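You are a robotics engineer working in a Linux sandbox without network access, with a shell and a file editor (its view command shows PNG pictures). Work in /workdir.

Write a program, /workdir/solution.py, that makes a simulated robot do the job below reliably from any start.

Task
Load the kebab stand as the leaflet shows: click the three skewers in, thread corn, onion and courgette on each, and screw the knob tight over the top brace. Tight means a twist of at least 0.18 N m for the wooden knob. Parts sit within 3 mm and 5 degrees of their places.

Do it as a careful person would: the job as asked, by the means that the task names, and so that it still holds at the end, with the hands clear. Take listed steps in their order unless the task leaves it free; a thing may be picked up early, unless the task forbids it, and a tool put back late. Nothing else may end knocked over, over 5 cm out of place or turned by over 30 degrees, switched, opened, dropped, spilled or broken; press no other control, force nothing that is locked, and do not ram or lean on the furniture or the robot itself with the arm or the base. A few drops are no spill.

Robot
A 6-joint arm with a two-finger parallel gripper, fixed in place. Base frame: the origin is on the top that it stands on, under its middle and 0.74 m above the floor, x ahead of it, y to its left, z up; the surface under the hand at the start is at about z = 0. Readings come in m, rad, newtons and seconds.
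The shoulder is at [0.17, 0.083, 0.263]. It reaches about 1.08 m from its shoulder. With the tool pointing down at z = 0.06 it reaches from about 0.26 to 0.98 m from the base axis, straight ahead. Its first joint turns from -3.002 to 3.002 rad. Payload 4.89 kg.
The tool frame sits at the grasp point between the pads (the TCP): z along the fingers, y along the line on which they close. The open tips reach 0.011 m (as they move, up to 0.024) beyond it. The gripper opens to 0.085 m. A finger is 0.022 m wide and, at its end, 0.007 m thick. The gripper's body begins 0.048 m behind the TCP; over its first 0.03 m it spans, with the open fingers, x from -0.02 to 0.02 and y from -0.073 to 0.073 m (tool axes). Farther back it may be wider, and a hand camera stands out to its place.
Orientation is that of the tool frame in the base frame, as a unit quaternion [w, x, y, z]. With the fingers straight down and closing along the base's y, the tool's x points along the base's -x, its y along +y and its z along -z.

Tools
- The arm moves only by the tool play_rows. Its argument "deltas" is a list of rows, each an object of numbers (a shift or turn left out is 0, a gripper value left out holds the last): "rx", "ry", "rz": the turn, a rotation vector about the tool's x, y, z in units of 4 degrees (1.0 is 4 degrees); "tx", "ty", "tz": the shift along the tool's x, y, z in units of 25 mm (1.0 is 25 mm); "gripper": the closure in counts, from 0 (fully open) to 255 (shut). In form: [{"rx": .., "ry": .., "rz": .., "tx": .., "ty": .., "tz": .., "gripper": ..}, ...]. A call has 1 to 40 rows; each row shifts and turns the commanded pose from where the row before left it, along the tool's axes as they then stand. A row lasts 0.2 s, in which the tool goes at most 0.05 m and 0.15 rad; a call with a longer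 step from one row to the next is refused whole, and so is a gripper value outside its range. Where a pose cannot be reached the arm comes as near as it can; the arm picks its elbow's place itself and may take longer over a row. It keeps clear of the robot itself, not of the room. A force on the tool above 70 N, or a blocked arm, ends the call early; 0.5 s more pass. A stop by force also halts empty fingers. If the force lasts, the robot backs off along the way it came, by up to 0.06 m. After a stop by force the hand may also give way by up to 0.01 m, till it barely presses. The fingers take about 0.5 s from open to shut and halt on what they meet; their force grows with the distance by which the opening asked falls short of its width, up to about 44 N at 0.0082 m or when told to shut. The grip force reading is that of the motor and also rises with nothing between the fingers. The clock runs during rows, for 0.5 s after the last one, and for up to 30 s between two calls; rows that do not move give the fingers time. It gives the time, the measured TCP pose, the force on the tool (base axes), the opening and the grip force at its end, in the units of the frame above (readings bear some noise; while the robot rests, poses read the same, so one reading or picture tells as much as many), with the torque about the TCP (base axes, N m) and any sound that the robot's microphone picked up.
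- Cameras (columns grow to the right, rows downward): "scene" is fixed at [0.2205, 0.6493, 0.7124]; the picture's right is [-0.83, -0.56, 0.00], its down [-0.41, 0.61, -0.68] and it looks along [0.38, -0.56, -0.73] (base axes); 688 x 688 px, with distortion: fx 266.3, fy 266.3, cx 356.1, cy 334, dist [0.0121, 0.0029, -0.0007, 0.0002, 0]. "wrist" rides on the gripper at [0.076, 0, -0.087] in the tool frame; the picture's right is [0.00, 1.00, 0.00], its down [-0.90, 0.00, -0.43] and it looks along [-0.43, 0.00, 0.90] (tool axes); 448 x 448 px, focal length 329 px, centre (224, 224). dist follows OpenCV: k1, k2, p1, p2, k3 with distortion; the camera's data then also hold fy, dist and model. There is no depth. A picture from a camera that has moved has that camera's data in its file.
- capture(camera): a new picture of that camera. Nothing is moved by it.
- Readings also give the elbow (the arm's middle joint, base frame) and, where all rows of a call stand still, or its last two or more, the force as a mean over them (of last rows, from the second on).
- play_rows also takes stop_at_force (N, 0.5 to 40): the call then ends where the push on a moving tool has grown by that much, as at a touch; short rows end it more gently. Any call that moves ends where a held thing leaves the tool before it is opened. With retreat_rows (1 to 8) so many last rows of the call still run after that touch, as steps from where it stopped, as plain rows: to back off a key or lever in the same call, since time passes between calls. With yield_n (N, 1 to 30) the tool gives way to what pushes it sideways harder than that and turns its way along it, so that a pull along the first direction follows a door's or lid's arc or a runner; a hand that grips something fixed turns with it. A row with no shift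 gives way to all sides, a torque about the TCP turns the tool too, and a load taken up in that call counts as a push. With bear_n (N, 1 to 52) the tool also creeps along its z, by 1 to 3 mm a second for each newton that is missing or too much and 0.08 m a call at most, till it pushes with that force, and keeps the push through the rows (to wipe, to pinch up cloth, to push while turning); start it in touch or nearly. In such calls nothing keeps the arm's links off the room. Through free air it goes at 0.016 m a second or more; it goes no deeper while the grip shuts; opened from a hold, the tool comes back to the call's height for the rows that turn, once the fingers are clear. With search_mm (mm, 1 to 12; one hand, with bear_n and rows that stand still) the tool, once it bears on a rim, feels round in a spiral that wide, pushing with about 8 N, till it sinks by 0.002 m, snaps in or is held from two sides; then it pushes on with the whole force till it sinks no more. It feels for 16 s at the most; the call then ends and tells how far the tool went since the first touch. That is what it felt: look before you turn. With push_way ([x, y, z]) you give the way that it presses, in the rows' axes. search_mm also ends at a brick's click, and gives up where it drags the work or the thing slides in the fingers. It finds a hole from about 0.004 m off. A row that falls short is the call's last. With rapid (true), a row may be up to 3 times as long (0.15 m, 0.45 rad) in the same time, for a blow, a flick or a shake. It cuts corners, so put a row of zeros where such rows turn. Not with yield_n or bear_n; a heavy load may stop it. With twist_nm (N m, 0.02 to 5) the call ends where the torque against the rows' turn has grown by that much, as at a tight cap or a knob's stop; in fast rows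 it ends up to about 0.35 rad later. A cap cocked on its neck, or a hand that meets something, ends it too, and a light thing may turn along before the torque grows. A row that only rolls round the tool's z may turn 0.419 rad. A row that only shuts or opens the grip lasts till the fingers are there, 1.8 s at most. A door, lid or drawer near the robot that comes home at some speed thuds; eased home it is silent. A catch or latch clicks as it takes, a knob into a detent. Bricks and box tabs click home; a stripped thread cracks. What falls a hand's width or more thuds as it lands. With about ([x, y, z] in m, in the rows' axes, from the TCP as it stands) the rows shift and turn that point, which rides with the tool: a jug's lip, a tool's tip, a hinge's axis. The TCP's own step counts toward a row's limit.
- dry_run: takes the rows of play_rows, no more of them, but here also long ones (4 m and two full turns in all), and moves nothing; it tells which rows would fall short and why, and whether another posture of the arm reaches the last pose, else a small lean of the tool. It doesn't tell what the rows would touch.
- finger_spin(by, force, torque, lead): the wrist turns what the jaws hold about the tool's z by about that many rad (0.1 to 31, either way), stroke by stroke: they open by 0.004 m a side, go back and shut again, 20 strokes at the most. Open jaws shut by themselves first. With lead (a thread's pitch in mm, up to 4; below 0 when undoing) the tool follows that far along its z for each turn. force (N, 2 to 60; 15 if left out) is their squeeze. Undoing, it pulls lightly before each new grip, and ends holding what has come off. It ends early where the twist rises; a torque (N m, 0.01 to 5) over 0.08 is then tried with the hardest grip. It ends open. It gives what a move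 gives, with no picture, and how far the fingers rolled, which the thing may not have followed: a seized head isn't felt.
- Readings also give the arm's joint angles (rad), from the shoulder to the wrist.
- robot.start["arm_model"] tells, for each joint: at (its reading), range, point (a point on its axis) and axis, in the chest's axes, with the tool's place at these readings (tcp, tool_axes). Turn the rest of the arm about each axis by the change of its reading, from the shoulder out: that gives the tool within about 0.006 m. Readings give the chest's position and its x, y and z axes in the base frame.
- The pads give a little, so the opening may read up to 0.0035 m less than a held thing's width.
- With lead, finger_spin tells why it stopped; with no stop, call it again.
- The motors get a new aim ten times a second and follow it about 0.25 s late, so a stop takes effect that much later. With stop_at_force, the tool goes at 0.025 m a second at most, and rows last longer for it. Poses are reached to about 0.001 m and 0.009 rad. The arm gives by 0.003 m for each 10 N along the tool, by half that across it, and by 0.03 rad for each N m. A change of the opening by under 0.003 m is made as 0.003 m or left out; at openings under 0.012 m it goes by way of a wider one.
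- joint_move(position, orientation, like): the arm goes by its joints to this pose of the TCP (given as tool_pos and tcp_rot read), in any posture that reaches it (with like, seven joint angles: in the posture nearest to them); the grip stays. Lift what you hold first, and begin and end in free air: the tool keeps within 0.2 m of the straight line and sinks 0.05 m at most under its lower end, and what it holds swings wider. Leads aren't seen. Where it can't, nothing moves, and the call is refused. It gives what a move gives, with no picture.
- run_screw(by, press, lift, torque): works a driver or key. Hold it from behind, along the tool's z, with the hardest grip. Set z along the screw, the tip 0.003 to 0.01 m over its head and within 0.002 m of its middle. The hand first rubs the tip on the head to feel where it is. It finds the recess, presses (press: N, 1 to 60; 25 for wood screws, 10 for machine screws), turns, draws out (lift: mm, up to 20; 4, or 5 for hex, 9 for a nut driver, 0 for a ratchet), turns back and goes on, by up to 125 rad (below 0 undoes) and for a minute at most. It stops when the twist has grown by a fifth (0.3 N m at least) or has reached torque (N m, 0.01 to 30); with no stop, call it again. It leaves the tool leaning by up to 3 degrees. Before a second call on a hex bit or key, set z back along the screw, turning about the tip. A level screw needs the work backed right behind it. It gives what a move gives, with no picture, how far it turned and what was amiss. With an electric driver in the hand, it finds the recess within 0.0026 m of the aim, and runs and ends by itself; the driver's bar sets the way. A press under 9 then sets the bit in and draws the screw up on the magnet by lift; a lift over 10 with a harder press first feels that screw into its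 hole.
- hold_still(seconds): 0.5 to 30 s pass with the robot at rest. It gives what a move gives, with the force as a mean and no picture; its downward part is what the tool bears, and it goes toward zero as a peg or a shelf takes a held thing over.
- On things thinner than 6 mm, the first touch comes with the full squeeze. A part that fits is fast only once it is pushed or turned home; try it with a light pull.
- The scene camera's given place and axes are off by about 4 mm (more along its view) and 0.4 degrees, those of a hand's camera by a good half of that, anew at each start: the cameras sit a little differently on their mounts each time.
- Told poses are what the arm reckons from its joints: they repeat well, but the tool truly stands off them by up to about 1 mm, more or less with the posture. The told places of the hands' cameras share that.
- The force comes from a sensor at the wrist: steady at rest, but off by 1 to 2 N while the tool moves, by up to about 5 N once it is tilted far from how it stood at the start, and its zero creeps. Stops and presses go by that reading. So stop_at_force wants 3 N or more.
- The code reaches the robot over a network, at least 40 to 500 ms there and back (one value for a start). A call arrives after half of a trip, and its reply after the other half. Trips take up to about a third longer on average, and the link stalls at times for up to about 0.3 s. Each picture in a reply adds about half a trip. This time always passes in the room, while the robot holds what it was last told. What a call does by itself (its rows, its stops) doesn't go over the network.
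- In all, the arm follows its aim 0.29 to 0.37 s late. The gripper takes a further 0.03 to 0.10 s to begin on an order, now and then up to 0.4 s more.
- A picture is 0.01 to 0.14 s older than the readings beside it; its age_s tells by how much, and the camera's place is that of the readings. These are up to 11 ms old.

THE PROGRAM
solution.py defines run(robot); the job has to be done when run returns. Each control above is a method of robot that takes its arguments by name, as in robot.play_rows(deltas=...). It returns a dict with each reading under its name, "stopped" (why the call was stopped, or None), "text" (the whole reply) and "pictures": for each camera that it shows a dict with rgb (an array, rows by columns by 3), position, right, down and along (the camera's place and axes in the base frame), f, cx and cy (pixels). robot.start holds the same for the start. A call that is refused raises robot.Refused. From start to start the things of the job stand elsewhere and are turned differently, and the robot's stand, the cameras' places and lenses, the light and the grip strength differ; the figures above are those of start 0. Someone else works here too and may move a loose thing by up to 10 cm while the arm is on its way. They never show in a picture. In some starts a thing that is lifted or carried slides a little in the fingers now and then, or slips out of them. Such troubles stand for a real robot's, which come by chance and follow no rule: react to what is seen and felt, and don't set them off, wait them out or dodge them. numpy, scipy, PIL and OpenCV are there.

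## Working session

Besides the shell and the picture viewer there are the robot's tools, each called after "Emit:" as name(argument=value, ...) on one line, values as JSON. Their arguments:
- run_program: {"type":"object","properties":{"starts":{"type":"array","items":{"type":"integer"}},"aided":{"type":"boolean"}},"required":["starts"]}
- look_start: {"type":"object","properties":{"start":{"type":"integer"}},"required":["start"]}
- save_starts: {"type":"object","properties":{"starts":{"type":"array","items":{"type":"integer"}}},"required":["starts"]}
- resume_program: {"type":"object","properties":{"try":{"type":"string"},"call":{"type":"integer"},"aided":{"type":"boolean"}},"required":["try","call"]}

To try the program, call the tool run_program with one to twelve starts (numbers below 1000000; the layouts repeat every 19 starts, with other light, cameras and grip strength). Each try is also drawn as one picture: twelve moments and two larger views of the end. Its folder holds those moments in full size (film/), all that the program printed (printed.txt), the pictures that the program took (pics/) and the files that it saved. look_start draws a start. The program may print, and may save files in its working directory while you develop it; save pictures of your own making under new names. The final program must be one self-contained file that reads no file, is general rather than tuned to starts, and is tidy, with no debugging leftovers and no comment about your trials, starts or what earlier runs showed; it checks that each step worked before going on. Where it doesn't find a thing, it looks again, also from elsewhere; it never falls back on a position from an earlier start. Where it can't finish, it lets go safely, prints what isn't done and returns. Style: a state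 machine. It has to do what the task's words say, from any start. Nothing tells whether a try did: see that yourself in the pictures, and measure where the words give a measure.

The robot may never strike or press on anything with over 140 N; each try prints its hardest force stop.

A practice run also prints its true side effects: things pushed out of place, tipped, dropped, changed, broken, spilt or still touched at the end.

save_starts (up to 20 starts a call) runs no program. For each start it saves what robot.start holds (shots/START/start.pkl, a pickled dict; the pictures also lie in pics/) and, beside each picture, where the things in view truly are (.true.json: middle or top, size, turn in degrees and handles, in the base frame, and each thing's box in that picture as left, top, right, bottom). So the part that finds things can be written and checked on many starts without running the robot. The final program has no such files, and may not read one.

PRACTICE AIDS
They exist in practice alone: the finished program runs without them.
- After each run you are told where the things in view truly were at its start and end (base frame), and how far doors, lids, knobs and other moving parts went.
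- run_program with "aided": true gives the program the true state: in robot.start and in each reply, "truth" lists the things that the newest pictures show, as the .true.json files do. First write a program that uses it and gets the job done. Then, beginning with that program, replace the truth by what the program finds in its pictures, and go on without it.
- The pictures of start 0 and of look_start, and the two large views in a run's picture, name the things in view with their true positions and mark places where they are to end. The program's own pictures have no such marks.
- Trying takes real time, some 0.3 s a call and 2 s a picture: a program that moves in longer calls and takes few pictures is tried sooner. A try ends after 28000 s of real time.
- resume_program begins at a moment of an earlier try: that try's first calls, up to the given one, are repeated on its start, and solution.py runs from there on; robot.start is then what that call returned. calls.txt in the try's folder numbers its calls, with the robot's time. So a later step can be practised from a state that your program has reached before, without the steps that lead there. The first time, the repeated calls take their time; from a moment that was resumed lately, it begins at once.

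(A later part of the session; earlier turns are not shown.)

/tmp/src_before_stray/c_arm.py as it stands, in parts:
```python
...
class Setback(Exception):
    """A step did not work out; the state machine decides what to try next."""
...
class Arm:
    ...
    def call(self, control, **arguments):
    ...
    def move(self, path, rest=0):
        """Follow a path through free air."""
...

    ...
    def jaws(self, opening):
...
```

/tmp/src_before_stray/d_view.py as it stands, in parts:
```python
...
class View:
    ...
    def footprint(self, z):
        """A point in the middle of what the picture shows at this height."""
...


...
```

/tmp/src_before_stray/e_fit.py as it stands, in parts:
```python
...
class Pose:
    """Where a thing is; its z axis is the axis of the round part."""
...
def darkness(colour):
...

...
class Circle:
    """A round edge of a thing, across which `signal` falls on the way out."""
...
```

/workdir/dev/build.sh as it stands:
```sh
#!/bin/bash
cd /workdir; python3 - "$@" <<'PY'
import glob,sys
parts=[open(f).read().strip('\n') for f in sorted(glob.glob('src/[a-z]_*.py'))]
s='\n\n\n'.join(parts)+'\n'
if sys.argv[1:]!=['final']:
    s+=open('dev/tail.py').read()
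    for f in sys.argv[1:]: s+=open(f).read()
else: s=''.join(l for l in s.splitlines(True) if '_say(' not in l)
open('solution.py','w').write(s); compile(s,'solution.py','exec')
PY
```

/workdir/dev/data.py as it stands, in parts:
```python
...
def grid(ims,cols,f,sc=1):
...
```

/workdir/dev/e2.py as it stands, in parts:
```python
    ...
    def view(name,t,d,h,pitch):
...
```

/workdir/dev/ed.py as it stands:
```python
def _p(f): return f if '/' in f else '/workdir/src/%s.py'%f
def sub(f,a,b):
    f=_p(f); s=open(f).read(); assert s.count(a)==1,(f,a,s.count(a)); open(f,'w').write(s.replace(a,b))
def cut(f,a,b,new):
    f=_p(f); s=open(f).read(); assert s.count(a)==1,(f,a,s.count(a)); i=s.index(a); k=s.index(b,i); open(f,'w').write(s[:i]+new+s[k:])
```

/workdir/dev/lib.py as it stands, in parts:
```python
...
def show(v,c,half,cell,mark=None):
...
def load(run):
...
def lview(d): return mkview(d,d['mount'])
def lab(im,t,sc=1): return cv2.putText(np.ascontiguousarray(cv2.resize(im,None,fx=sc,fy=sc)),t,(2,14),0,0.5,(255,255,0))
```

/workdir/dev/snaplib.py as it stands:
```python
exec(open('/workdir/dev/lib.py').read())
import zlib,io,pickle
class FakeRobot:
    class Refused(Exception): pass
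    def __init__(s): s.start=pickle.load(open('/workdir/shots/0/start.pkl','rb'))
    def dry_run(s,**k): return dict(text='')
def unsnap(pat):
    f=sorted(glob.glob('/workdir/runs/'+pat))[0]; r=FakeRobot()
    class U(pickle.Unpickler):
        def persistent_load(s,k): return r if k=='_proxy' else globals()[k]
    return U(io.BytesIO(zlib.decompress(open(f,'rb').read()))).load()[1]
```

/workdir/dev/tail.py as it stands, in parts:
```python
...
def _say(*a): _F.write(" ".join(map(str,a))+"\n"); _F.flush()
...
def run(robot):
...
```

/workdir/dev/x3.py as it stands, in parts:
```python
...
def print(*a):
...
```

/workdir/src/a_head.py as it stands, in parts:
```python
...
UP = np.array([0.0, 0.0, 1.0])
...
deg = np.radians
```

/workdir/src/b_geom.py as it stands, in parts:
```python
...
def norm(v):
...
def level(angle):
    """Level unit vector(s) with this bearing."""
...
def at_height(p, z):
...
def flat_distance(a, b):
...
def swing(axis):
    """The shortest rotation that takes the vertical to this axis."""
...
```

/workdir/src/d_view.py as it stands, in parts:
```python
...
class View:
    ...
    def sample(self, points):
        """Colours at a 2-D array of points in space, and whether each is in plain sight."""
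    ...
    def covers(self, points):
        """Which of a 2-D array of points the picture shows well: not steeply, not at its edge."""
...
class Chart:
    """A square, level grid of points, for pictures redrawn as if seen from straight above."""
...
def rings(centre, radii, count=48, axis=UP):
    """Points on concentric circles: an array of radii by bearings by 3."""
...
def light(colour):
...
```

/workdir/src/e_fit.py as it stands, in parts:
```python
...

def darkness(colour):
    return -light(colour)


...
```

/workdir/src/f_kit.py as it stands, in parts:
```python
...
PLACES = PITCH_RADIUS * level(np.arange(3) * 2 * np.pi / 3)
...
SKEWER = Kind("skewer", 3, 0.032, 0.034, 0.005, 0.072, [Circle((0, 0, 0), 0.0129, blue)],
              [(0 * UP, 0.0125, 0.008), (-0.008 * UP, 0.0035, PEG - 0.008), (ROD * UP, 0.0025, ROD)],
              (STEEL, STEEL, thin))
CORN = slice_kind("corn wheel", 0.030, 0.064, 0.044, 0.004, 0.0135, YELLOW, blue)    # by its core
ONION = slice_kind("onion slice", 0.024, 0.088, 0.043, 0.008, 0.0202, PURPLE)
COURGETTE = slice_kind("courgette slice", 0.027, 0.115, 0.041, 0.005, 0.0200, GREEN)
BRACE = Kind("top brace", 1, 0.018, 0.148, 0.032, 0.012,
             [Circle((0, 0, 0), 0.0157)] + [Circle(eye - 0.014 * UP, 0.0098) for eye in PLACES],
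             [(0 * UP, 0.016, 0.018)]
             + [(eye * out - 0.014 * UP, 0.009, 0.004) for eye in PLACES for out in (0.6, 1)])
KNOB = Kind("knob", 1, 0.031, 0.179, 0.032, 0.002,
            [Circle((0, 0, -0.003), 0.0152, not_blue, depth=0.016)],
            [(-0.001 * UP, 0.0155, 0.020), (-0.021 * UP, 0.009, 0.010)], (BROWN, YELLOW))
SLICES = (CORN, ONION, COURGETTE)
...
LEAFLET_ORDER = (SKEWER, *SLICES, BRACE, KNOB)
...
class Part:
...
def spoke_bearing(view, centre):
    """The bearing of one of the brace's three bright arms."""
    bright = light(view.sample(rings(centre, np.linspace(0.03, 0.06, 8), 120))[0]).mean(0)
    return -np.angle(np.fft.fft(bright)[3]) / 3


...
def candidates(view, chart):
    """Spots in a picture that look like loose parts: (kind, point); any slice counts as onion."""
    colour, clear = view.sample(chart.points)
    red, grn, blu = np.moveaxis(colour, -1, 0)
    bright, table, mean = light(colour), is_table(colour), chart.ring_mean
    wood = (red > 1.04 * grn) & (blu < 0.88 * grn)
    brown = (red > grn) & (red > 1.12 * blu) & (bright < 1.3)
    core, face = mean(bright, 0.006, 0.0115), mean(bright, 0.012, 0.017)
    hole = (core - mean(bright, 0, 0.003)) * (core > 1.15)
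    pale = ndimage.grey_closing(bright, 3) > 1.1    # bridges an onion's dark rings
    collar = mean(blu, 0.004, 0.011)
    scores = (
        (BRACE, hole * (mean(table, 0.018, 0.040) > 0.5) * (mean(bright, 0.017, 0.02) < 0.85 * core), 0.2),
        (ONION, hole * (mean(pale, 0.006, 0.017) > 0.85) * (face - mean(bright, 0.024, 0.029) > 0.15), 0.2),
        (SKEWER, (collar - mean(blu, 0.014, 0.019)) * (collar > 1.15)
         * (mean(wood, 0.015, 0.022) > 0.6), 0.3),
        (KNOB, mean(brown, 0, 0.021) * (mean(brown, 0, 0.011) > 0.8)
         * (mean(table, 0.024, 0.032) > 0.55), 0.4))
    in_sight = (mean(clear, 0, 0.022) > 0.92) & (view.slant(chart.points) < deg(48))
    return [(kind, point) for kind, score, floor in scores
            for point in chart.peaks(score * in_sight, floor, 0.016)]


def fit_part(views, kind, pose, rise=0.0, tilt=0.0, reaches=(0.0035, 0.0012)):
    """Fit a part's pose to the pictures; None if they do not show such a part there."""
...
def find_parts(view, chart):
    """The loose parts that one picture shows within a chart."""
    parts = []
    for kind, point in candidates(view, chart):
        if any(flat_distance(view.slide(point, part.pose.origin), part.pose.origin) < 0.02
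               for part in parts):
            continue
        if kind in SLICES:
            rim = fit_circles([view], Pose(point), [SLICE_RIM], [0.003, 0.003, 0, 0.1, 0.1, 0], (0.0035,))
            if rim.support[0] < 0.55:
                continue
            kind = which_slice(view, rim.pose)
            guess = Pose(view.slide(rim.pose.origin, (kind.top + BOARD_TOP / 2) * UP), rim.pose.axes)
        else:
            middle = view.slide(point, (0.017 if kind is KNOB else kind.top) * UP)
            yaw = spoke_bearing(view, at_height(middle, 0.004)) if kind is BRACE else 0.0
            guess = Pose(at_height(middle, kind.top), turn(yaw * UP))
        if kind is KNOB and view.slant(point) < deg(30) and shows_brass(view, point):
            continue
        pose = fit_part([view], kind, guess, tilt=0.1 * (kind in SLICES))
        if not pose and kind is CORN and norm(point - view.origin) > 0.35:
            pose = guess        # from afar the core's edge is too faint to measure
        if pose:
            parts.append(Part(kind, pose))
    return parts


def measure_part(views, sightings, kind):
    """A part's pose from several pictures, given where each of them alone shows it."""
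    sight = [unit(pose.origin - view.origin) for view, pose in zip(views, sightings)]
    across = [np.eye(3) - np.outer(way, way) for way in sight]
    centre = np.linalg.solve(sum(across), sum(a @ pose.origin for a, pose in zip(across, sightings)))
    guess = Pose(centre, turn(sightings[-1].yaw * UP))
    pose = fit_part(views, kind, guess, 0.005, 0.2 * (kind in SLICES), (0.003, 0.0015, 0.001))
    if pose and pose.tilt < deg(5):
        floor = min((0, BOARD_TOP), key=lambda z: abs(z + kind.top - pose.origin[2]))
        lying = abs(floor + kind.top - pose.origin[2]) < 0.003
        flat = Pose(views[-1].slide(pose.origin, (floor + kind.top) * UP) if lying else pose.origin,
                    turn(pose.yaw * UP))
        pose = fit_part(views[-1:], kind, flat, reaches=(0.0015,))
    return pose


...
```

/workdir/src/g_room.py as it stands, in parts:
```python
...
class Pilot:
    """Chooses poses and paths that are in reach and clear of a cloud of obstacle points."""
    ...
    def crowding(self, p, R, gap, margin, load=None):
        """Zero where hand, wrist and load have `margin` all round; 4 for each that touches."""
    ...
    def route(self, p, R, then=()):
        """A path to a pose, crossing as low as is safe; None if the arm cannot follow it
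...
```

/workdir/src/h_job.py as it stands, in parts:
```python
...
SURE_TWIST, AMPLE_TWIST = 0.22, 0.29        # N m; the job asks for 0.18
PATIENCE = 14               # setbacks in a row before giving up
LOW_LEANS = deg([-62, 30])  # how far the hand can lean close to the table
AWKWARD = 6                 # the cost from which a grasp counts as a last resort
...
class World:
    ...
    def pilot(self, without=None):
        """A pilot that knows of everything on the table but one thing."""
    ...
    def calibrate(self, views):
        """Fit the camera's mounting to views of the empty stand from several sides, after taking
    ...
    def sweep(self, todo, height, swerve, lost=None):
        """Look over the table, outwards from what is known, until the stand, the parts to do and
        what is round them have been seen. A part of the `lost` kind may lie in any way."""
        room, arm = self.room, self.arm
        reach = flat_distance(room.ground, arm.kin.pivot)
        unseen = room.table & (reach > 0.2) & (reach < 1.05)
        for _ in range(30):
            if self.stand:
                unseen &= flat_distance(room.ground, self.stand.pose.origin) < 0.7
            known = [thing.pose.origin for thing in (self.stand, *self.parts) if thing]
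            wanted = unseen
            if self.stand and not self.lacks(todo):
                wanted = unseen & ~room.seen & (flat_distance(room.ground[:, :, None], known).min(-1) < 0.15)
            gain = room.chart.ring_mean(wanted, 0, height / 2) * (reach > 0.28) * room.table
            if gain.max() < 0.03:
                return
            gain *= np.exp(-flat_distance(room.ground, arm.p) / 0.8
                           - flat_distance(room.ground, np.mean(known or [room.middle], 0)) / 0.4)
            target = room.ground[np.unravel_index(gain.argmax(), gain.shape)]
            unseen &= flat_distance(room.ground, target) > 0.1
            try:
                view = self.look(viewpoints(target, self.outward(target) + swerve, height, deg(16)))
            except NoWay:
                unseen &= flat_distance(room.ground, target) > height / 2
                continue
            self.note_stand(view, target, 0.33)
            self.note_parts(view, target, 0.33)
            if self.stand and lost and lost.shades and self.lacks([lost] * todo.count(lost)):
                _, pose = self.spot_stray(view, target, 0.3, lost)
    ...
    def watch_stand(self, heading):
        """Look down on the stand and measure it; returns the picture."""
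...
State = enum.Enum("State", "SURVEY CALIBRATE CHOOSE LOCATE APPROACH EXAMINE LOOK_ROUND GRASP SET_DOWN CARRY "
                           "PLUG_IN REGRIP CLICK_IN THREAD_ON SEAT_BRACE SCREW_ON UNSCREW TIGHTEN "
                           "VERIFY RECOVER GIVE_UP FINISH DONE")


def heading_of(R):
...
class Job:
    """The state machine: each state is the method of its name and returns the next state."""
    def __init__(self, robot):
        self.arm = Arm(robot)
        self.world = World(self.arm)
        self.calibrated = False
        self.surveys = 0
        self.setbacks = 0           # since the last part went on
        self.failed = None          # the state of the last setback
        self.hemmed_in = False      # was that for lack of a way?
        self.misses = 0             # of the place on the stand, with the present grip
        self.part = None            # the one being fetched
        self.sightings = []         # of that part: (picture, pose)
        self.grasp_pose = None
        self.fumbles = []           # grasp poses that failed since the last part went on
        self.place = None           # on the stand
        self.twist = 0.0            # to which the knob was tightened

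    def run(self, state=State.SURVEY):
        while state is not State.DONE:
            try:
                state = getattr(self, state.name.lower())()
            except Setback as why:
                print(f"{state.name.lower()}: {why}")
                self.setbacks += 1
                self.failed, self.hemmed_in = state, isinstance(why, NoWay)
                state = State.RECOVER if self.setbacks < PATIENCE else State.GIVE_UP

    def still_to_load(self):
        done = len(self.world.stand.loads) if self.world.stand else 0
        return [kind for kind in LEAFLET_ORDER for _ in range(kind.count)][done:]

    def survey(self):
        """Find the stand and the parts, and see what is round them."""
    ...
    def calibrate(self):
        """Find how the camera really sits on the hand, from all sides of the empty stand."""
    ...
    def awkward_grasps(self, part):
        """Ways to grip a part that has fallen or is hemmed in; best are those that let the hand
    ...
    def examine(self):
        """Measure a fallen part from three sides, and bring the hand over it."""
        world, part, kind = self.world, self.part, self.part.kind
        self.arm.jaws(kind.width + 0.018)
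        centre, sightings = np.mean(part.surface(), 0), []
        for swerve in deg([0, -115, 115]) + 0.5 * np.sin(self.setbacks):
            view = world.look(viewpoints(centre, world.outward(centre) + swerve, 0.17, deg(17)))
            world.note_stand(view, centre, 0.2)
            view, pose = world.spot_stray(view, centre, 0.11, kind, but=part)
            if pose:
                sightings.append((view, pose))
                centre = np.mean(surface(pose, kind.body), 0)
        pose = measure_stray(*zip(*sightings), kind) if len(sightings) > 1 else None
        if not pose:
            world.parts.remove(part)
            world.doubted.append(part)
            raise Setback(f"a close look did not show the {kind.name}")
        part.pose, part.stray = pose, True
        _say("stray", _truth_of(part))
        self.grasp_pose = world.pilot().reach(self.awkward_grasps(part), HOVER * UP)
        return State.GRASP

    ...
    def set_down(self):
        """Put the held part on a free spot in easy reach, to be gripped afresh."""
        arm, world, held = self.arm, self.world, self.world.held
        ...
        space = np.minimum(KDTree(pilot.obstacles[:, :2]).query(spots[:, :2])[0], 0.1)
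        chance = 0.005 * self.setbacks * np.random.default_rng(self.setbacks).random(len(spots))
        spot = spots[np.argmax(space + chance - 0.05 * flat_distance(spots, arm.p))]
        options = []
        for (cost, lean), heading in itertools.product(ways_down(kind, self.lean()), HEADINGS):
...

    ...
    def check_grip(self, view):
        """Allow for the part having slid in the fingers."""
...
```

```bash
cd /workdir && cat dev/lib.py | head -30; cat > dev/t_lie.py <<'E'
exec(open('/workdir/dev/snaplib.py').read())
j=unsnap('031_start14/snap_*_choose.z'); w=j.world
w.pilot=lambda without=None: Pilot(j.arm,np.array([[5,5,0.]]))
for K,top,tilt in((SKEWER,0.0125,95),(KNOB,0.015,90),(ONION,0.021,90)):
  print(K.name)
  for r in(0.35,0.45,0.55,0.65,0.75,0.82):
    row=[]
    for a in range(-180,180,30):
        ax=np.cos(deg(tilt))*UP+np.sin(deg(tilt))*level(deg(a))
        part=Part(K,Pose(np.array([0.06+r,0,top]),swing(ax)),True)
        c,p,R=next(j.awkward_grasps(part),(99,0,0)); row.append('%4.1f'%(c-6))
    print(r,' '.join(row))
E
dev/build.sh; time python3 dev/t_lie.py; grep -n "dry:" runs/031_start17/log.txt | sed -n 1,400p | awk 'NR%60==1' | cut -c1-220
```

```text
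import sys,glob; sys.path.insert(0,'/workdir/dev')
from data import *
exec(''.join(open(f).read() for f in sorted(glob.glob('/workdir/src/[a-z]_*.py'))))
np.set_printoptions(precision=4,suppress=True,linewidth=200)
def mkview(d,mount=np.zeros(6)):
    v=View(d['pic'],mount,d.get('bias',np.zeros(3)))
    return v.without(d['p']+corners(b)@d['R'].T for b in finger_boxes(d['gap']))
def _say(*a): pass
View.footprint=lambda s,z:s.slide(s.origin+s.axes@[0,-0.1,1],z*UP)
def show(v,c,half,cell,mark=None):
    ch=Chart(c,half,cell); col,ok=v.sample(ch.points); im=np.clip(col*115*(0.6+0.4*ok[...,None]),0,255).astype(np.uint8)
    return im
def load(run):
    return pickle.load(open(glob.glob('/workdir/runs/%s/data.pkl'%run)[0],'rb'))
def lview(d): return mkview(d,d['mount'])
def lab(im,t,sc=1): return cv2.putText(np.ascontiguousarray(cv2.resize(im,None,fx=sc,fy=sc)),t,(2,14),0,0.5,(255,255,0))
skewer
0.35  6.1  2.8  1.5  1.5  1.5  1.5  1.5  1.5  1.5  1.5  1.5  2.0
0.45  2.8  1.5  1.5  1.5  1.5  1.5  1.5  1.5  1.5  1.5  1.5  1.5
0.55  1.5  1.5  1.5  1.5  1.5  1.5  1.5  1.5  1.5  1.5  1.5  1.5
0.65  1.5  1.5  1.5  1.5  1.5  1.5  1.5  1.5  1.5  1.5  1.5  1.5
0.75  1.5  1.5  1.5  1.5  1.5  6.1  6.1  3.5  1.5  1.5  1.5  1.5
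0.82  2.2  1.5  1.5  1.5  2.8  6.1  6.1  6.1  2.8  1.5  1.5  1.5
knob
0.35  2.7  1.6  0.8  0.8  0.8  1.0  0.8  0.8  0.8  0.8  0.8  1.6
0.45  0.8  0.8  0.8  0.8  0.8  1.0  1.0  0.8  0.8  0.8  0.8  0.8
0.55  0.8  0.8  0.8  0.8  0.8  1.0  1.0  0.8  0.8  0.8  0.8  0.8
0.65  0.8  0.8  0.8  0.8  0.8  0.8  1.0  0.8  0.8  0.8  0.8  0.8
0.75  0.8  0.8  0.8  0.8  0.8  0.8  1.6  0.8  0.8  0.8  0.8  0.8
0.82  0.8  0.8  0.8  0.8  0.8  2.7  4.5  2.4  0.8  0.8  0.8  0.8
onion slice
0.35  0.7  0.7  0.7  0.7  0.7  0.9  0.7  0.7  0.7  0.7  0.7  0.9
0.45  0.7  0.7  0.7  0.7  0.7  0.7  0.7  0.7  0.7  0.7  0.7  0.7
0.55  0.7  0.7  0.7  0.7  0.7  0.7  0.7  0.7  0.7  0.7  0.7  0.7
0.65  0.7  0.7  0.7  0.7  0.7  0.7  0.7  0.7  0.7  0.7  0.7  0.7
0.75  0.7  0.7  0.7  0.7  0.7  0.7  0.7  0.7  0.7  0.7  0.7  0.7
0.82  0.7  0.7  0.7  0.7  0.7  0.7  0.7  0.7  0.7  0.7  0.7  0.7
real	1m28.780s
user	1m27.111s
sys	0m0.088s
```

```bash
cd /workdir && python3 - <<'E'
exec(open('dev/ed.py').read())
sub('h_job','PATIENCE = 14               # setbacks in a row before giving up\n','PATIENCE = 32               # the effort that one part may take\n')
sub('h_job','''"VERIFY RECOVER GIVE_UP FINISH DONE")
''','''"VERIFY RECOVER GIVE_UP FINISH DONE")
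EFFORT = {State.SURVEY: 4, State.LOCATE: 1, State.EXAMINE: 1, State.RECOVER: 1}    # every loop has one
''')
sub('h_job','''        self.setbacks = 0           # since the last part went on
''','''        self.effort = 0             # since the last part went on
''')
sub('h_job','''                self.setbacks += 1
                self.failed, self.hemmed_in = state, isinstance(why, NoWay)
                state = State.RECOVER if self.setbacks < PATIENCE else State.GIVE_UP
''','''                self.failed, self.hemmed_in = state, isinstance(why, NoWay)
                state = State.RECOVER
            self.effort += EFFORT.get(state, 0)
            if state in EFFORT and self.effort > PATIENCE:
                state = State.GIVE_UP
''')
s=open('src/h_job.py').read().replace('np.sin(self.setbacks)','np.sin(self.effort - 1)').replace('self.setbacks = 0','self.effort = 0').replace('self.setbacks += 1','self.effort += 1')
open('src/h_job.py','w').write(s)
sub('h_job','''        chance = 0.005 * self.setbacks * np.random.default_rng(self.setbacks).random(len(spots))
        spot = spots[np.argmax(space + chance - 0.05 * flat_distance(spots, arm.p))]
''','''        chance = 0.002 * self.effort * np.random.default_rng(self.effort).random(len(spots))
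        strain = np.maximum(abs(flat_distance(spots, arm.kin.pivot) - 0.57) - 0.11, 0)
        spot = spots[np.argmax(space + chance - 0.5 * strain - 0.05 * flat_distance(spots, arm.p))]
''')
E
grep -n setbacks src/* dev/tail.py dev/x3.py; cat dev/pics.py; python3 dev/pics.py 3 1 031_start17:833,835,836,837,838,839
```

```text
exec(open('/workdir/dev/lib.py').read())
# usage: pics.py cols scale run:i,j,k ...
ims=[]
for a in sys.argv[3:]:
    r,ii=a.split(':'); L=load(r)['log']
    for i in ii.split(','): ims.append(lab(L[int(i)]['pic']['rgb'],'%s %s %s'%(r,i,L[int(i)]['tag'])))
grid(ims,int(sys.argv[1]),'/workdir/dev/v.png',float(sys.argv[2]))
```

View /workdir/dev/v.png

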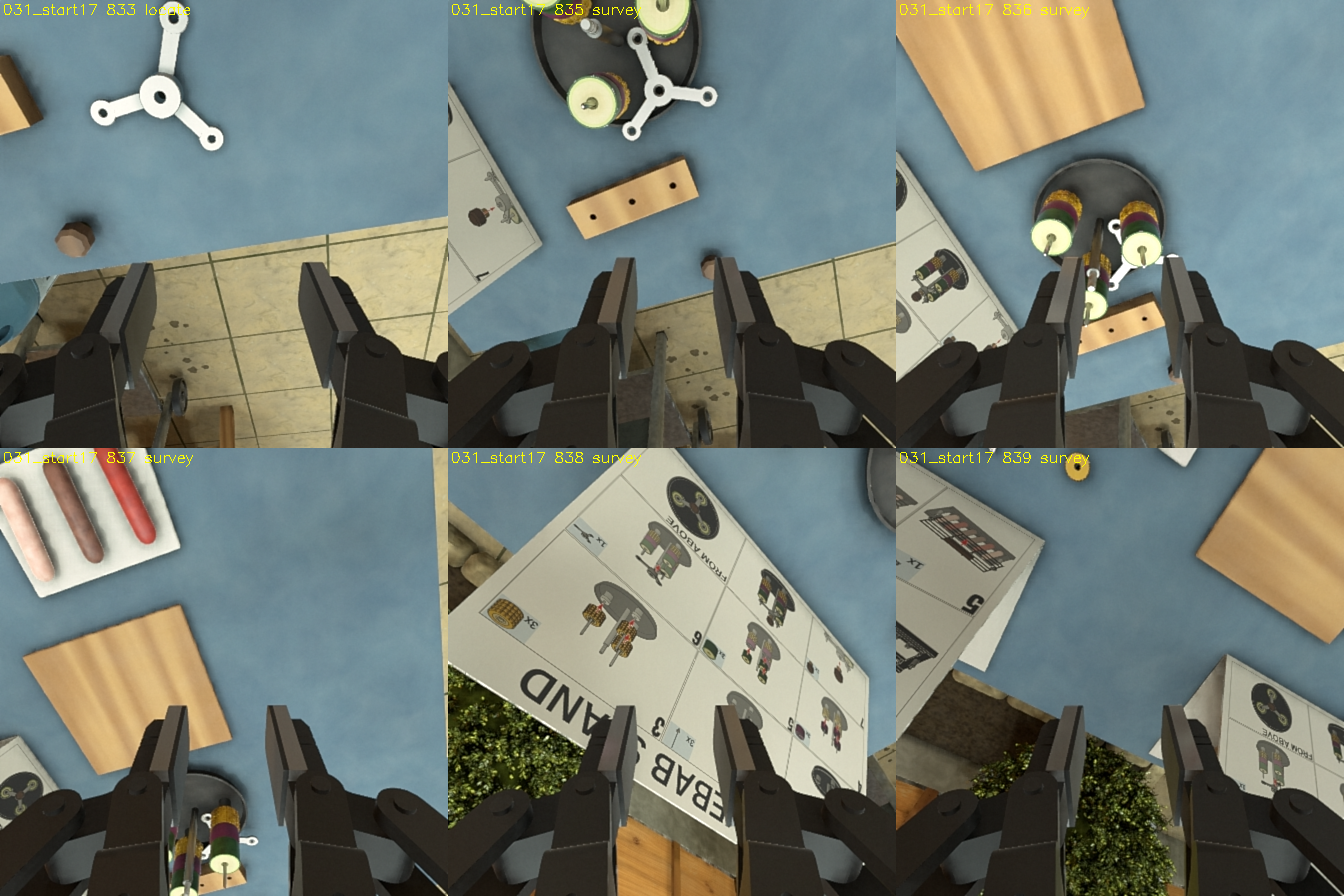

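```bash
cd /workdir && cat > dev/t_br.py <<'E'
exec(open('/workdir/dev/lib.py').read())
L=load('031_start17')['log']
out=[]
for i in (832,833,835,836):
    print(i,[t for t in L[i]['truth'] if t['name']=='top brace'])
keep=[]
for i in range(835,1000):
    v=lview(L[i]); c=np.array([0.792,-0.233,0.02])
    if v.covers(rings(c,[0.02],8)).all(): keep.append(i)
print(keep)
pickle.dump([L[i] for i in [832,833]+keep[:24]],open('/workdir/dev/brace17.pkl','wb'))
ims=[lab(show(lview(L[i]),c,0.09,0.0005),str(i)) for i in keep[:12]]
grid(ims,4,'/workdir/dev/v.png',1)
E
python3 dev/t_br.py
```

```text
832 [{'name': 'top brace', 'centre': [0.917, -0.147, 0.009], 'size': [0.113, 0.099, 0.018], 'yaw': 6.0, 'tilt': 0, 'foot_top_z': [0.0, 0.018]}]
833 [{'name': 'top brace', 'centre': [0.917, -0.147, 0.009], 'size': [0.113, 0.099, 0.018], 'yaw': 6.0, 'tilt': 0, 'foot_top_z': [0.0, 0.018]}]
835 [{'name': 'top brace', 'centre': [0.792, -0.233, 0.017], 'size': [0.113, 0.099, 0.018], 'yaw': -25.0, 'tilt': 180, 'foot_top_z': [0.008, 0.026]}]
836 [{'name': 'top brace', 'centre': [0.792, -0.233, 0.017], 'size': [0.113, 0.099, 0.018], 'yaw': -25.0, 'tilt': 180, 'foot_top_z': [0.008, 0.026]}]
[835, 841, 842, 843, 844, 845, 846, 847, 848, 849, 850, 851, 852, 853, 854, 855, 856, 857, 858, 859, 860, 861, 862, 863, 864, 865, 866, 871, 872, 873, 874, 880, 883, 884, 895, 898, 899, 900, 901, 902, 903, 904, 905, 906, 907, 908, 909, 910, 911, 912, 913, 914, 923, 925, 926, 931, 932, 933, 937, 938, 939, 950, 951, 952, 953, 954, 955, 956, 957, 958, 959, 960, 961, 962, 963, 964, 965, 966, 967, 968, 969, 974, 976, 977, 979, 980, 981, 982, 983, 984, 985, 986, 987, 988, 989, 990, 991, 992, 993, 994, 995, 996, 997, 998, 999]
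```

View /workdir/dev/v.png

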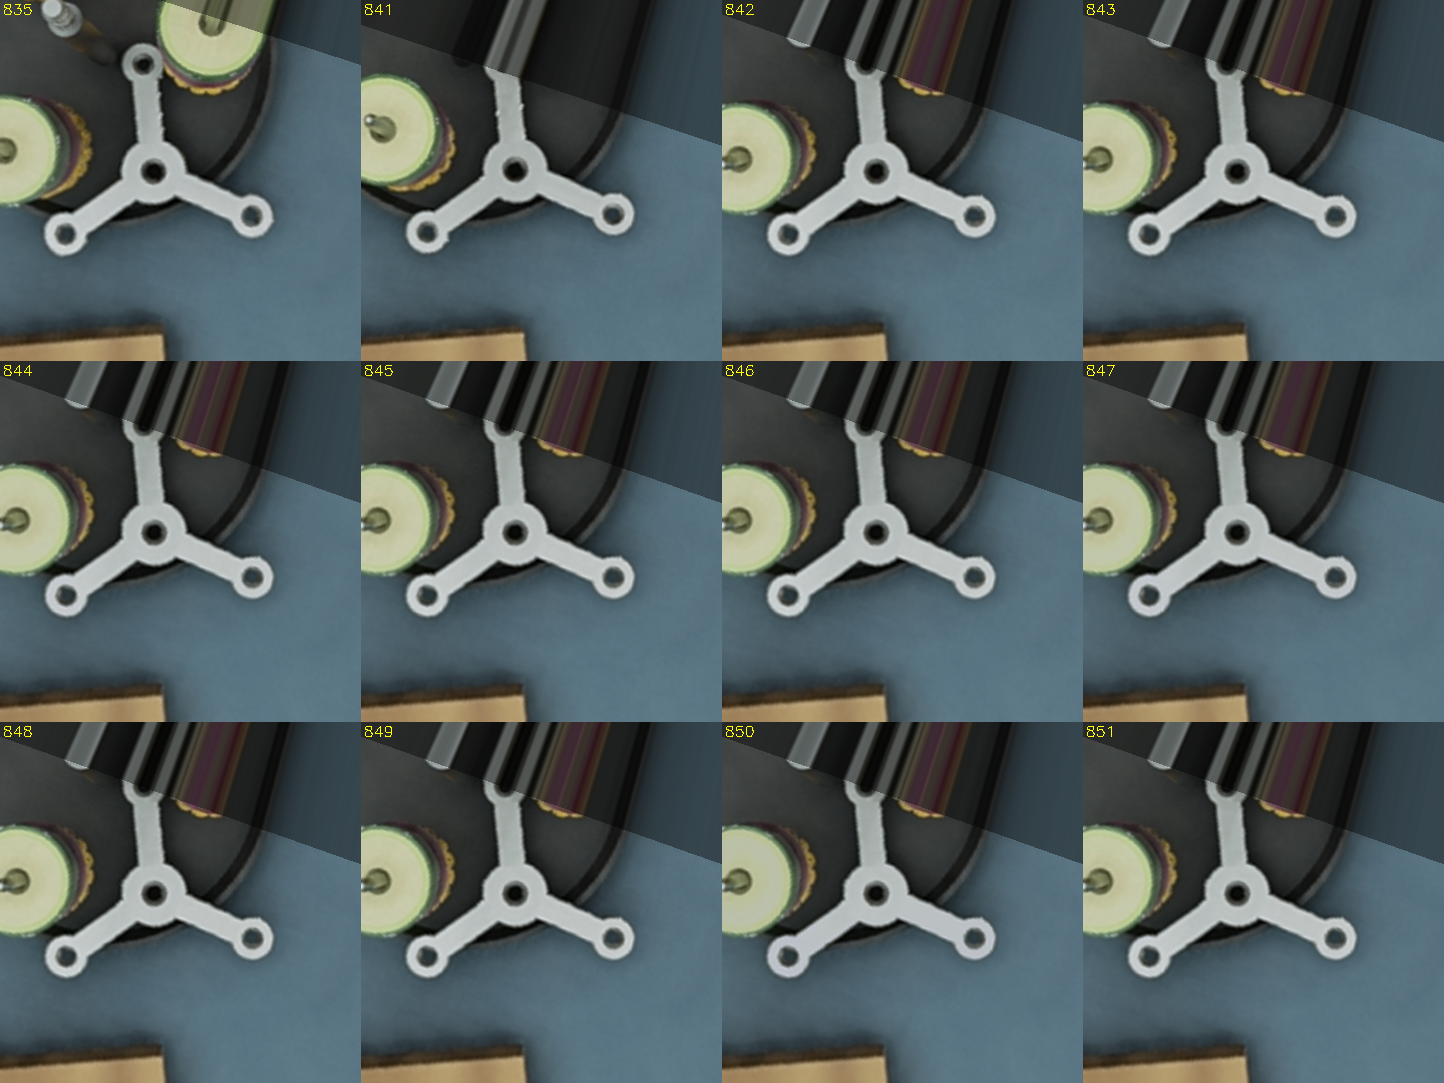

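```bash
cd /workdir && ls -t dev | head -50 | tr '\n' ' '; cat dev/data.py | head -40; du -sh runs; df -h . | tail -1
```

```text
v.png brace17.pkl t_br.py t_lie.py ev3.py tail.py x3.py _res.py ed.py snaplib.py es.py lib.py w.png crop.py build.sh x2.py sum.py ev2.py t9.py ev.py smoke.py x1.py res.sh t7.py room.py t6.py pics.py mounts.pkl t5.py t4.py t2.py t3.py t1.py data.py c1.py t.py e6.py e5.py e4.py base.py e3.py geo.py mont.py e2.py v0.png e1.py l.png s.png import pickle,glob,numpy as np,cv2
def load_all():
    out={}
    for f in sorted(glob.glob('/workdir/runs/011_start*/data.pkl'))+['/workdir/runs/009_start9/data.pkl']:
        out[int(f.split('start')[1].split('/')[0])]=pickle.load(open(f,'rb'))
    return dict(sorted(out.items()))
def things(d):
    t=d['truth']; return t['things'] if isinstance(t,dict) else t
def grid(ims,cols,f,sc=1):
    ims=[np.ascontiguousarray(i) for i in ims]
    h=max(i.shape[0] for i in ims); w=max(i.shape[1] for i in ims)
    ims=[cv2.copyMakeBorder(i if i.ndim==3 else cv2.cvtColor(i,cv2.COLOR_GRAY2RGB),0,h-i.shape[0],0,w-i.shape[1],0) for i in ims]
    while len(ims)%cols: ims.append(ims[0]*0)
    m=np.vstack([np.hstack(ims[i:i+cols]) for i in range(0,len(ims),cols)])
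    if sc!=1: m=cv2.resize(m,None,fx=sc,fy=sc,interpolation=cv2.INTER_AREA if sc<1 else cv2.INTER_CUBIC)
    cv2.imwrite(f,m[...,::-1])
4.8G	runs
/dev/vda        252G  6.3G   75G   8% /
```

```bash
cd /workdir && python3 - <<'E'
exec(open('dev/ed.py').read())
sub('h_job','''        unseen = room.table & (reach > 0.2) & (reach < 1.05)
''','''        unseen, untried = room.table & (reach > 0.2) & (reach < 1.05), room.table & (reach > 0.28)
''')
sub('h_job','''height / 2) * (reach > 0.28) * room.table
''','''height / 2) * untried
''')
sub('h_job','''            unseen &= flat_distance(room.ground, target) > 0.1
''','''            untried &= flat_distance(room.ground, target) > 0.1
            unseen &= flat_distance(room.ground, target) > 0.1
''')
sub('f_kit','''    scores = (
        (BRACE, hole * (mean(table, 0.018, 0.040) > 0.5) * (mean(bright, 0.017, 0.02) < 0.85 * core), 0.2),
''','''    white = (bright > 1.15) & (blu > 0.9 * grn)
    scores = (
        (BRACE, hole * (mean(white, 0.007, 0.012) > 0.8) * (mean(white, 0.02, 0.04) < 0.5), 0.2),
''')
sub('f_kit','''[Circle((0, 0, 0), 0.0157)] + [Circle(eye - 0.014 * UP, 0.0098) for eye in PLACES],''','''[Circle((0, 0, 0), 0.0157, whiteness)]
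             + [Circle(eye - 0.014 * UP, 0.0098, whiteness) for eye in PLACES],''')
sub('e_fit','''def darkness(colour):
    return -light(colour)
''','''def whiteness(colour):
    return colour.min(-1)
''')
sub('f_kit','''bright = light(view.sample(rings(centre, np.linspace(0.03''','''bright = whiteness(view.sample(rings(centre, np.linspace(0.03''')
sub('f_kit','''        if not pose and kind is CORN''','''        if not pose and kind is BRACE:
            pose = fit_part([view], kind, guess, 0.01, 0.2, (0.007, 0.003, 0.0012))
        if not pose and kind is CORN''')
sub('f_kit','''0.005, 0.2 * (kind in SLICES), (0.003, 0.0015, 0.001))''','''0.005, 0.2 * (kind in (*SLICES, BRACE)), (0.003, 0.0015, 0.001))''')
E
grep -n darkness src/*; cat > dev/t_br2.py <<'E'
exec(open('/workdir/dev/lib.py').read())
import time
n=hit=0
for r in sorted(glob.glob('/workdir/runs/027_*'))+sorted(glob.glob('/workdir/runs/030_*')):
    L=load(r.split('/')[-1])['log']; out=[]; two=[]
    for i,d in enumerate(L):
        T=[t for t in d['truth'] or [] if t['name']=='top brace']
        if d['held'] or not(d['tag']=='survey' and i<14 or d['tag'] in('locate','approach') and T and norm(np.array(T[0]['centre'])-d['p'])<0.25): continue
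        v=lview(d); c=v.footprint(0.027)
        P=[p for p in find_parts(v,Chart(c,0.33,0.0015)) if p.kind is BRACE]
        vis=T and v.covers(rings(np.array(T[0]['centre']),[0.06],12)).all()
        for p in P:
            e=p.pose.origin-np.array(T[0]['centre'])-0.009*UP if T else np.ones(3)
            out.append('%d:%.1f%s'%(i,1e3*norm(e),'/%.0f'%np.degrees(p.pose.tilt) if p.pose.tilt>0.01 else ''))
        if vis and not P: out.append('%d:MISS'%i)
    print(r.split('/')[-1],*out)
E
time python3 dev/t_br2.py
```

```text
027_start28 1:11.1 2:12.5 21:14.3 22:14.3 75:13.8 76:13.6
027_start30 7:13.0 17:13.5 74:13.1 75:13.1
027_start31 2:14.5 7:13.3 19:13.8 20:13.8
027_start32 1:13.6 2:15.5 3:13.4 15:13.3 16:13.5 72:12.8 73:12.8
027_start33 2:18.2 3:18.2
027_start34 2:13.6 15:13.5 25:13.9 76:13.5 77:13.7
027_start35 3:11.4 5:11.1 15:13.6 16:15.4/1 73:12.9 74:13.2
027_start36 4:15.5 14:13.8
027_start37 2:15.0 19:13.0 20:12.9 41:12.3Traceback (most recent call last):
  File "/workdir/dev/t_br2.py", line 5, in <module>
    L=load(r.split('/')[-1])['log']; out=[]; two=[]
      ~~~~^^^^^^^^^^^^^^^^^^
  File "<string>", line 14, in load
IndexError: list index out of range

real	1m1.290s
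user	0m55.056s
sys	0m1.234s
```

```bash
cd /workdir && cat > dev/x4.py <<'E'

# practice harness: let go of parts over edges, again and again
_PLAN=[(BRACE,4),(KNOB,3),(ONION,2),(CORN,2),(COURGETTE,2)]
_print=print
def print(*a):
    _say('PRINT',*a)
    if not re.match('[a-z_]+: ',str(a[0])): _print(*a)
def _prepare(j):
    arm=j.arm; w=j.world; rng=np.random.default_rng(int(_tm.time()*1000)%2**32); cur=[SKEWER,0]
    Job.still_to_load=lambda self:[cur[0]]*cur[0].count
    def carry2(self):
        if arm.robot.n>1500: return State.DONE
        k=w.held.kind; self.check_grip(w.watch_stand(heading_of(arm.R))); _say('rise 0'); self.effort=0; self.fumbles.clear()
        if cur[1]==0:
            self.set_down(); return State.DONE
        cur[1]-=1
        for _ in range(30):
            u=rng.random(); sl=[p.pose.origin for p in w.parts if p.kind in SLICES]
            if u<0.6: spot=w.stand.pose.origin+rng.uniform(0.075,0.12)*level(rng.uniform(0,7))
            elif u<0.8: spot=w.rack[rng.integers(len(w.rack))]+rng.uniform(0.06,0.07)*level(rng.uniform(0,7))
            else: spot=sl[rng.integers(len(sl))]+rng.uniform(0.03,0.07)*level(rng.uniform(0,7))
            p=at_height(spot,rng.uniform(0.075,0.10) if k is BRACE else rng.uniform(0.08,0.2)); R=arm.R
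            P=w.pilot()
            if P.crowding(p,R,0.06,0.02,w.held)<0.3 and (path:=P.route(p,R)): break
        else: return State.DONE
        arm.move(path); arm.jaws(k.width+0.008)
        _say('DROP',k.name,0,p.round(3),'to stand %.2f'%flat_distance(p,w.stand.pose.origin))
        arm.call('hold_still',seconds=1); arm.jaws(0)
        raise Setback('dropped')
    Job.carry=carry2
    Job.still_to_load=lambda self:[k for k in LEAFLET_ORDER for _ in range(k.count)]
    j.survey(); j.calibrate()
    Job.still_to_load=lambda self:[cur[0]]*cur[0].count
    for cur[:] in _PLAN:
        j.effort=0
        if arm.robot.n<1300: j.run(State.CHOOSE)
E
dev/build.sh dev/x4.py; python3 dev/smoke.py
```

```text
smoke ok
```

Emit:
run_program(starts=[1,3,7,10], aided=true)

```text
start 1: the program ran to its end; ended at 42 s after 29 calls; force stops 0; side effects: none; picture: runs/032_start1/film.png
truly, at the start (base frame, m): kebab stand middle [0.665, -0.276, 0.078], turned 180.0 degrees; corn wheel middle [0.45, -0.36, 0.023], turned 45.0 degrees; corn wheel middle [0.393, -0.018, 0.015], turned 108.0 degrees; corn wheel middle [0.433, -0.459, 0.015], turned -114.0 degrees; onion slice middle [0.53, -0.228, 0.02], turned 162.0 degrees; onion slice middle [0.585, -0.07, 0.012], turned -67.0 degrees; onion slice middle [0.349, -0.359, 0.02], turned -162.0 degrees; courgette slice middle [0.521, 0.008, 0.014], turned -142.0 degrees; courgette slice middle [0.867, -0.153, 0.014], turned 59.0 degrees; courgette slice middle [0.665, -0.081, 0.014], turned -24.0 degrees; top brace middle [0.93, -0.364, 0.009], turned 4.0 degrees; steel skewer middle [0.811, -0.28, 0.078], turned 177.0 degrees; steel skewer middle [0.808, -0.335, 0.078], turned 177.0 degrees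; steel skewer middle [0.805, -0.39, 0.078], turned 177.0 degrees; wooden knob middle [0.919, -0.267, 0.016], turned -121.0 degrees; knurled nut middle [0.19, -0.385, 0.008], turned -180.0 degrees
truly, at the end (base frame, m): kebab stand middle [0.699, -0.211, 0.078], turned 180.0 degrees; corn wheel middle [0.45, -0.36, 0.023], turned 45.0 degrees; corn wheel middle [0.393, -0.018, 0.015], turned 108.0 degrees; corn wheel middle [0.433, -0.459, 0.015], turned -114.0 degrees; onion slice middle [0.53, -0.228, 0.02], turned 162.0 degrees; onion slice middle [0.585, -0.07, 0.012], turned -67.0 degrees; onion slice middle [0.349, -0.359, 0.02], turned -162.0 degrees; courgette slice middle [0.521, 0.008, 0.014], turned -142.0 degrees; courgette slice middle [0.867, -0.153, 0.014], turned 59.0 degrees; courgette slice middle [0.665, -0.081, 0.014], turned -24.0 degrees; top brace middle [0.93, -0.364, 0.009], turned 4.0 degrees; steel skewer middle [0.811, -0.28, 0.078], turned 177.0 degrees; steel skewer middle [0.808, -0.335, 0.078], turned 177.0 degrees; steel skewer middle [0.805, -0.39, 0.078], turned 177.0 degrees; wooden knob middle [0.919, -0.267, 0.016], turned -121.0 degrees; skewer block middle [0.808, -0.335, 0.012], turned 177.0 degrees
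Traceback (most recent call last):
  File "solution.py", line 1909, in run
    if '_prepare' in globals(): _prepare(j)
                                ~~~~~~~~^^^
  File "solution.py", line 1946, in _prepare
    j.survey(); j.calibrate()
                ~~~~~~~~~~~^^
  File "solution.py", line 1894, in g
    try: return f(self)
                ~^^^^^^
  File "solution.py", line 1387, in calibrate
    world.calibrate(views)
    ~~~~~~~~~~~~~~~^^^^^^^
  File "solution.py", line 1197, in calibrate
    raise Setback("the pictures of the stand disagree")
<run_path>.Setback: the pictures of the stand disagree

loads 0

start 3: the program ran to its end; ended at 1834 s after 1136 calls; force stops 0; side effects: none; picture: runs/032_start3/film.png
truly, at the start (base frame, m): kebab stand middle [0.628, -0.334, 0.078], turned 171.0 degrees; corn wheel middle [0.474, -0.273, 0.023], turned -66.0 degrees; corn wheel middle [0.336, -0.322, 0.023], turned 169.0 degrees; corn wheel middle [0.36, -0.484, 0.015], turned -48.0 degrees; onion slice middle [0.279, -0.096, 0.012], turned 33.0 degrees; onion slice middle [0.365, -0.227, 0.02], turned -164.0 degrees; onion slice middle [0.465, -0.065, 0.012], turned 104.0 degrees; courgette slice middle [0.484, -0.377, 0.022], turned 92.0 degrees; courgette slice middle [0.631, -0.145, 0.014], turned -14.0 degrees; courgette slice middle [0.357, -0.087, 0.014], turned -32.0 degrees; top brace middle [0.762, -0.133, 0.009], turned 164.0 degrees; steel skewer middle [0.819, -0.278, 0.078], turned 163.0 degrees; steel skewer middle [0.802, -0.33, 0.078], turned 163.0 degrees; steel skewer middle [0.786, -0.383, 0.078], turned 163.0 degrees; wooden knob middle [0.905, -0.356, 0.016], turned 73.0 degrees; vegetable board middle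 [0.403, -0.28, 0.004], turned -180.0 degrees
truly, at the end (base frame, m): kebab stand middle [0.628, -0.334, 0.078], turned 171.0 degrees; corn wheel middle [0.474, -0.273, 0.023], turned -66.0 degrees; corn wheel middle [0.729, -0.069, 0.015], turned -141.0 degrees; corn wheel middle [0.36, -0.484, 0.015], turned -48.0 degrees; onion slice middle [0.508, -0.119, 0.012], turned 32.0 degrees; onion slice middle [0.743, -0.32, 0.036], turned -163.0 degrees; onion slice middle [0.741, -0.312, 0.012], turned 91.0 degrees; courgette slice middle [0.669, -0.288, 0.027], turned -4.0 degrees; courgette slice middle [0.631, -0.145, 0.014], turned -14.0 degrees; courgette slice middle [0.591, -0.03, 0.014], turned -32.0 degrees; top brace middle [0.538, -0.27, 0.02], turned 171.0 degrees; steel skewer middle [0.819, -0.278, 0.078], turned 163.0 degrees; steel skewer middle [0.802, -0.33, 0.078], turned 163.0 degrees; steel skewer middle [0.786, -0.383, 0.078], turned 163.0 degrees; wooden knob middle [0.835, -0.386, 0.016], turned 161.0 degrees; vegetable board middle [0.403, -0.28, 0.004], turned -180.0 degrees
Not done: top brace
Not done: knob
loads 0

start 7: the program ran to its end; ended at 1418 s after 959 calls; force stops 0; side effects: none; picture: runs/032_start7/film.png
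truly, at the start (base frame, m): kebab stand middle [0.625, -0.299, 0.078], turned 174.0 degrees; corn wheel middle [0.627, -0.111, 0.015], turned 61.0 degrees; corn wheel middle [0.33, -0.372, 0.023], turned -3.0 degrees; corn wheel middle [0.524, -0.122, 0.015], turned -12.0 degrees; onion slice middle [0.228, -0.429, 0.012], turned -37.0 degrees; onion slice middle [0.261, -0.22, 0.012], turned 106.0 degrees; onion slice middle [0.453, -0.302, 0.02], turned 131.0 degrees; courgette slice middle [0.419, -0.423, 0.014], turned -95.0 degrees; courgette slice middle [0.375, -0.086, 0.014], turned -100.0 degrees; courgette slice middle [0.47, -0.224, 0.022], turned 24.0 degrees; top brace middle [0.852, -0.149, 0.009], turned 145.0 degrees; steel skewer middle [0.767, -0.308, 0.078], turned 180.0 degrees; steel skewer middle [0.767, -0.363, 0.078], turned 180.0 degrees; steel skewer middle [0.767, -0.418, 0.078], turned 180.0 degrees; wooden knob middle [0.874, -0.262, 0.016], turned -20.0 degrees; pork sausage middle [0.168, -0.295, 0.02], turned -95.0 degrees
truly, at the end (base frame, m): kebab stand middle [0.624, -0.299, 0.078], turned 175.0 degrees; corn wheel middle [0.734, -0.322, 0.015], turned 71.0 degrees; corn wheel middle [0.63, -0.109, 0.015], turned -3.0 degrees; corn wheel middle [0.258, -0.281, 0.019], turned -3.0 degrees; onion slice middle [0.261, -0.22, 0.012], turned 106.0 degrees; onion slice middle [0.601, 0.01, 0.012], turned 132.0 degrees; courgette slice middle [0.419, -0.423, 0.014], turned -95.0 degrees; courgette slice middle [0.511, -0.079, 0.014], turned -99.0 degrees; courgette slice middle [0.657, -0.142, 0.014], turned -33.0 degrees; top brace middle [0.522, -0.322, 0.024], turned 142.0 degrees; steel skewer middle [0.786, -0.312,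 0.078], turned 172.0 degrees; steel skewer middle [0.778, -0.366, 0.078], turned 172.0 degrees; steel skewer middle [0.771, -0.421, 0.078], turned 172.0 degrees; wooden knob middle [0.731, -0.039, 0.016], turned 70.0 degrees; vegetable board middle [0.403, -0.28, 0.004], turned -180.0 degrees; chorizo sausage middle [0.168, -0.175, 0.02], turned -85.0 degrees
Not done: top brace
loads 0

start 10: the program ran to its end; ended at 1703 s after 1184 calls; force stops 0; side effects: none; picture: runs/032_start10/film.png
truly, at the start (base frame, m): kebab stand middle [0.579, -0.288, 0.078], turned 175.0 degrees; corn wheel middle [0.549, -0.059, 0.015], turned -45.0 degrees; corn wheel middle [0.248, -0.494, 0.015], turned 155.0 degrees; corn wheel middle [0.428, -0.06, 0.015], turned 33.0 degrees; onion slice middle [0.274, -0.07, 0.012], turned -7.0 degrees; onion slice middle [0.342, -0.338, 0.02], turned -67.0 degrees; onion slice middle [0.465, -0.427, 0.012], turned 178.0 degrees; courgette slice middle [0.526, -0.427, 0.014], turned -164.0 degrees; courgette slice middle [0.727, -0.222, 0.014], turned -65.0 degrees; courgette slice middle [0.263, -0.26, 0.022], turned 144.0 degrees; top brace middle [0.82, -0.083, 0.009], turned 123.0 degrees; steel skewer middle [0.752, -0.309, 0.078], turned 173.0 degrees; steel skewer middle [0.745, -0.363, 0.078], turned 173.0 degrees; steel skewer middle [0.739, -0.418, 0.078], turned 173.0 degrees; wooden knob middle [0.863, -0.379, 0.016], turned -80.0 degrees; vegetable board middle [0.353, -0.28, 0.004], turned -180.0 degrees
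truly, at the end (base frame, m): 
Not done: top brace
Not done: knob
loads 0
```

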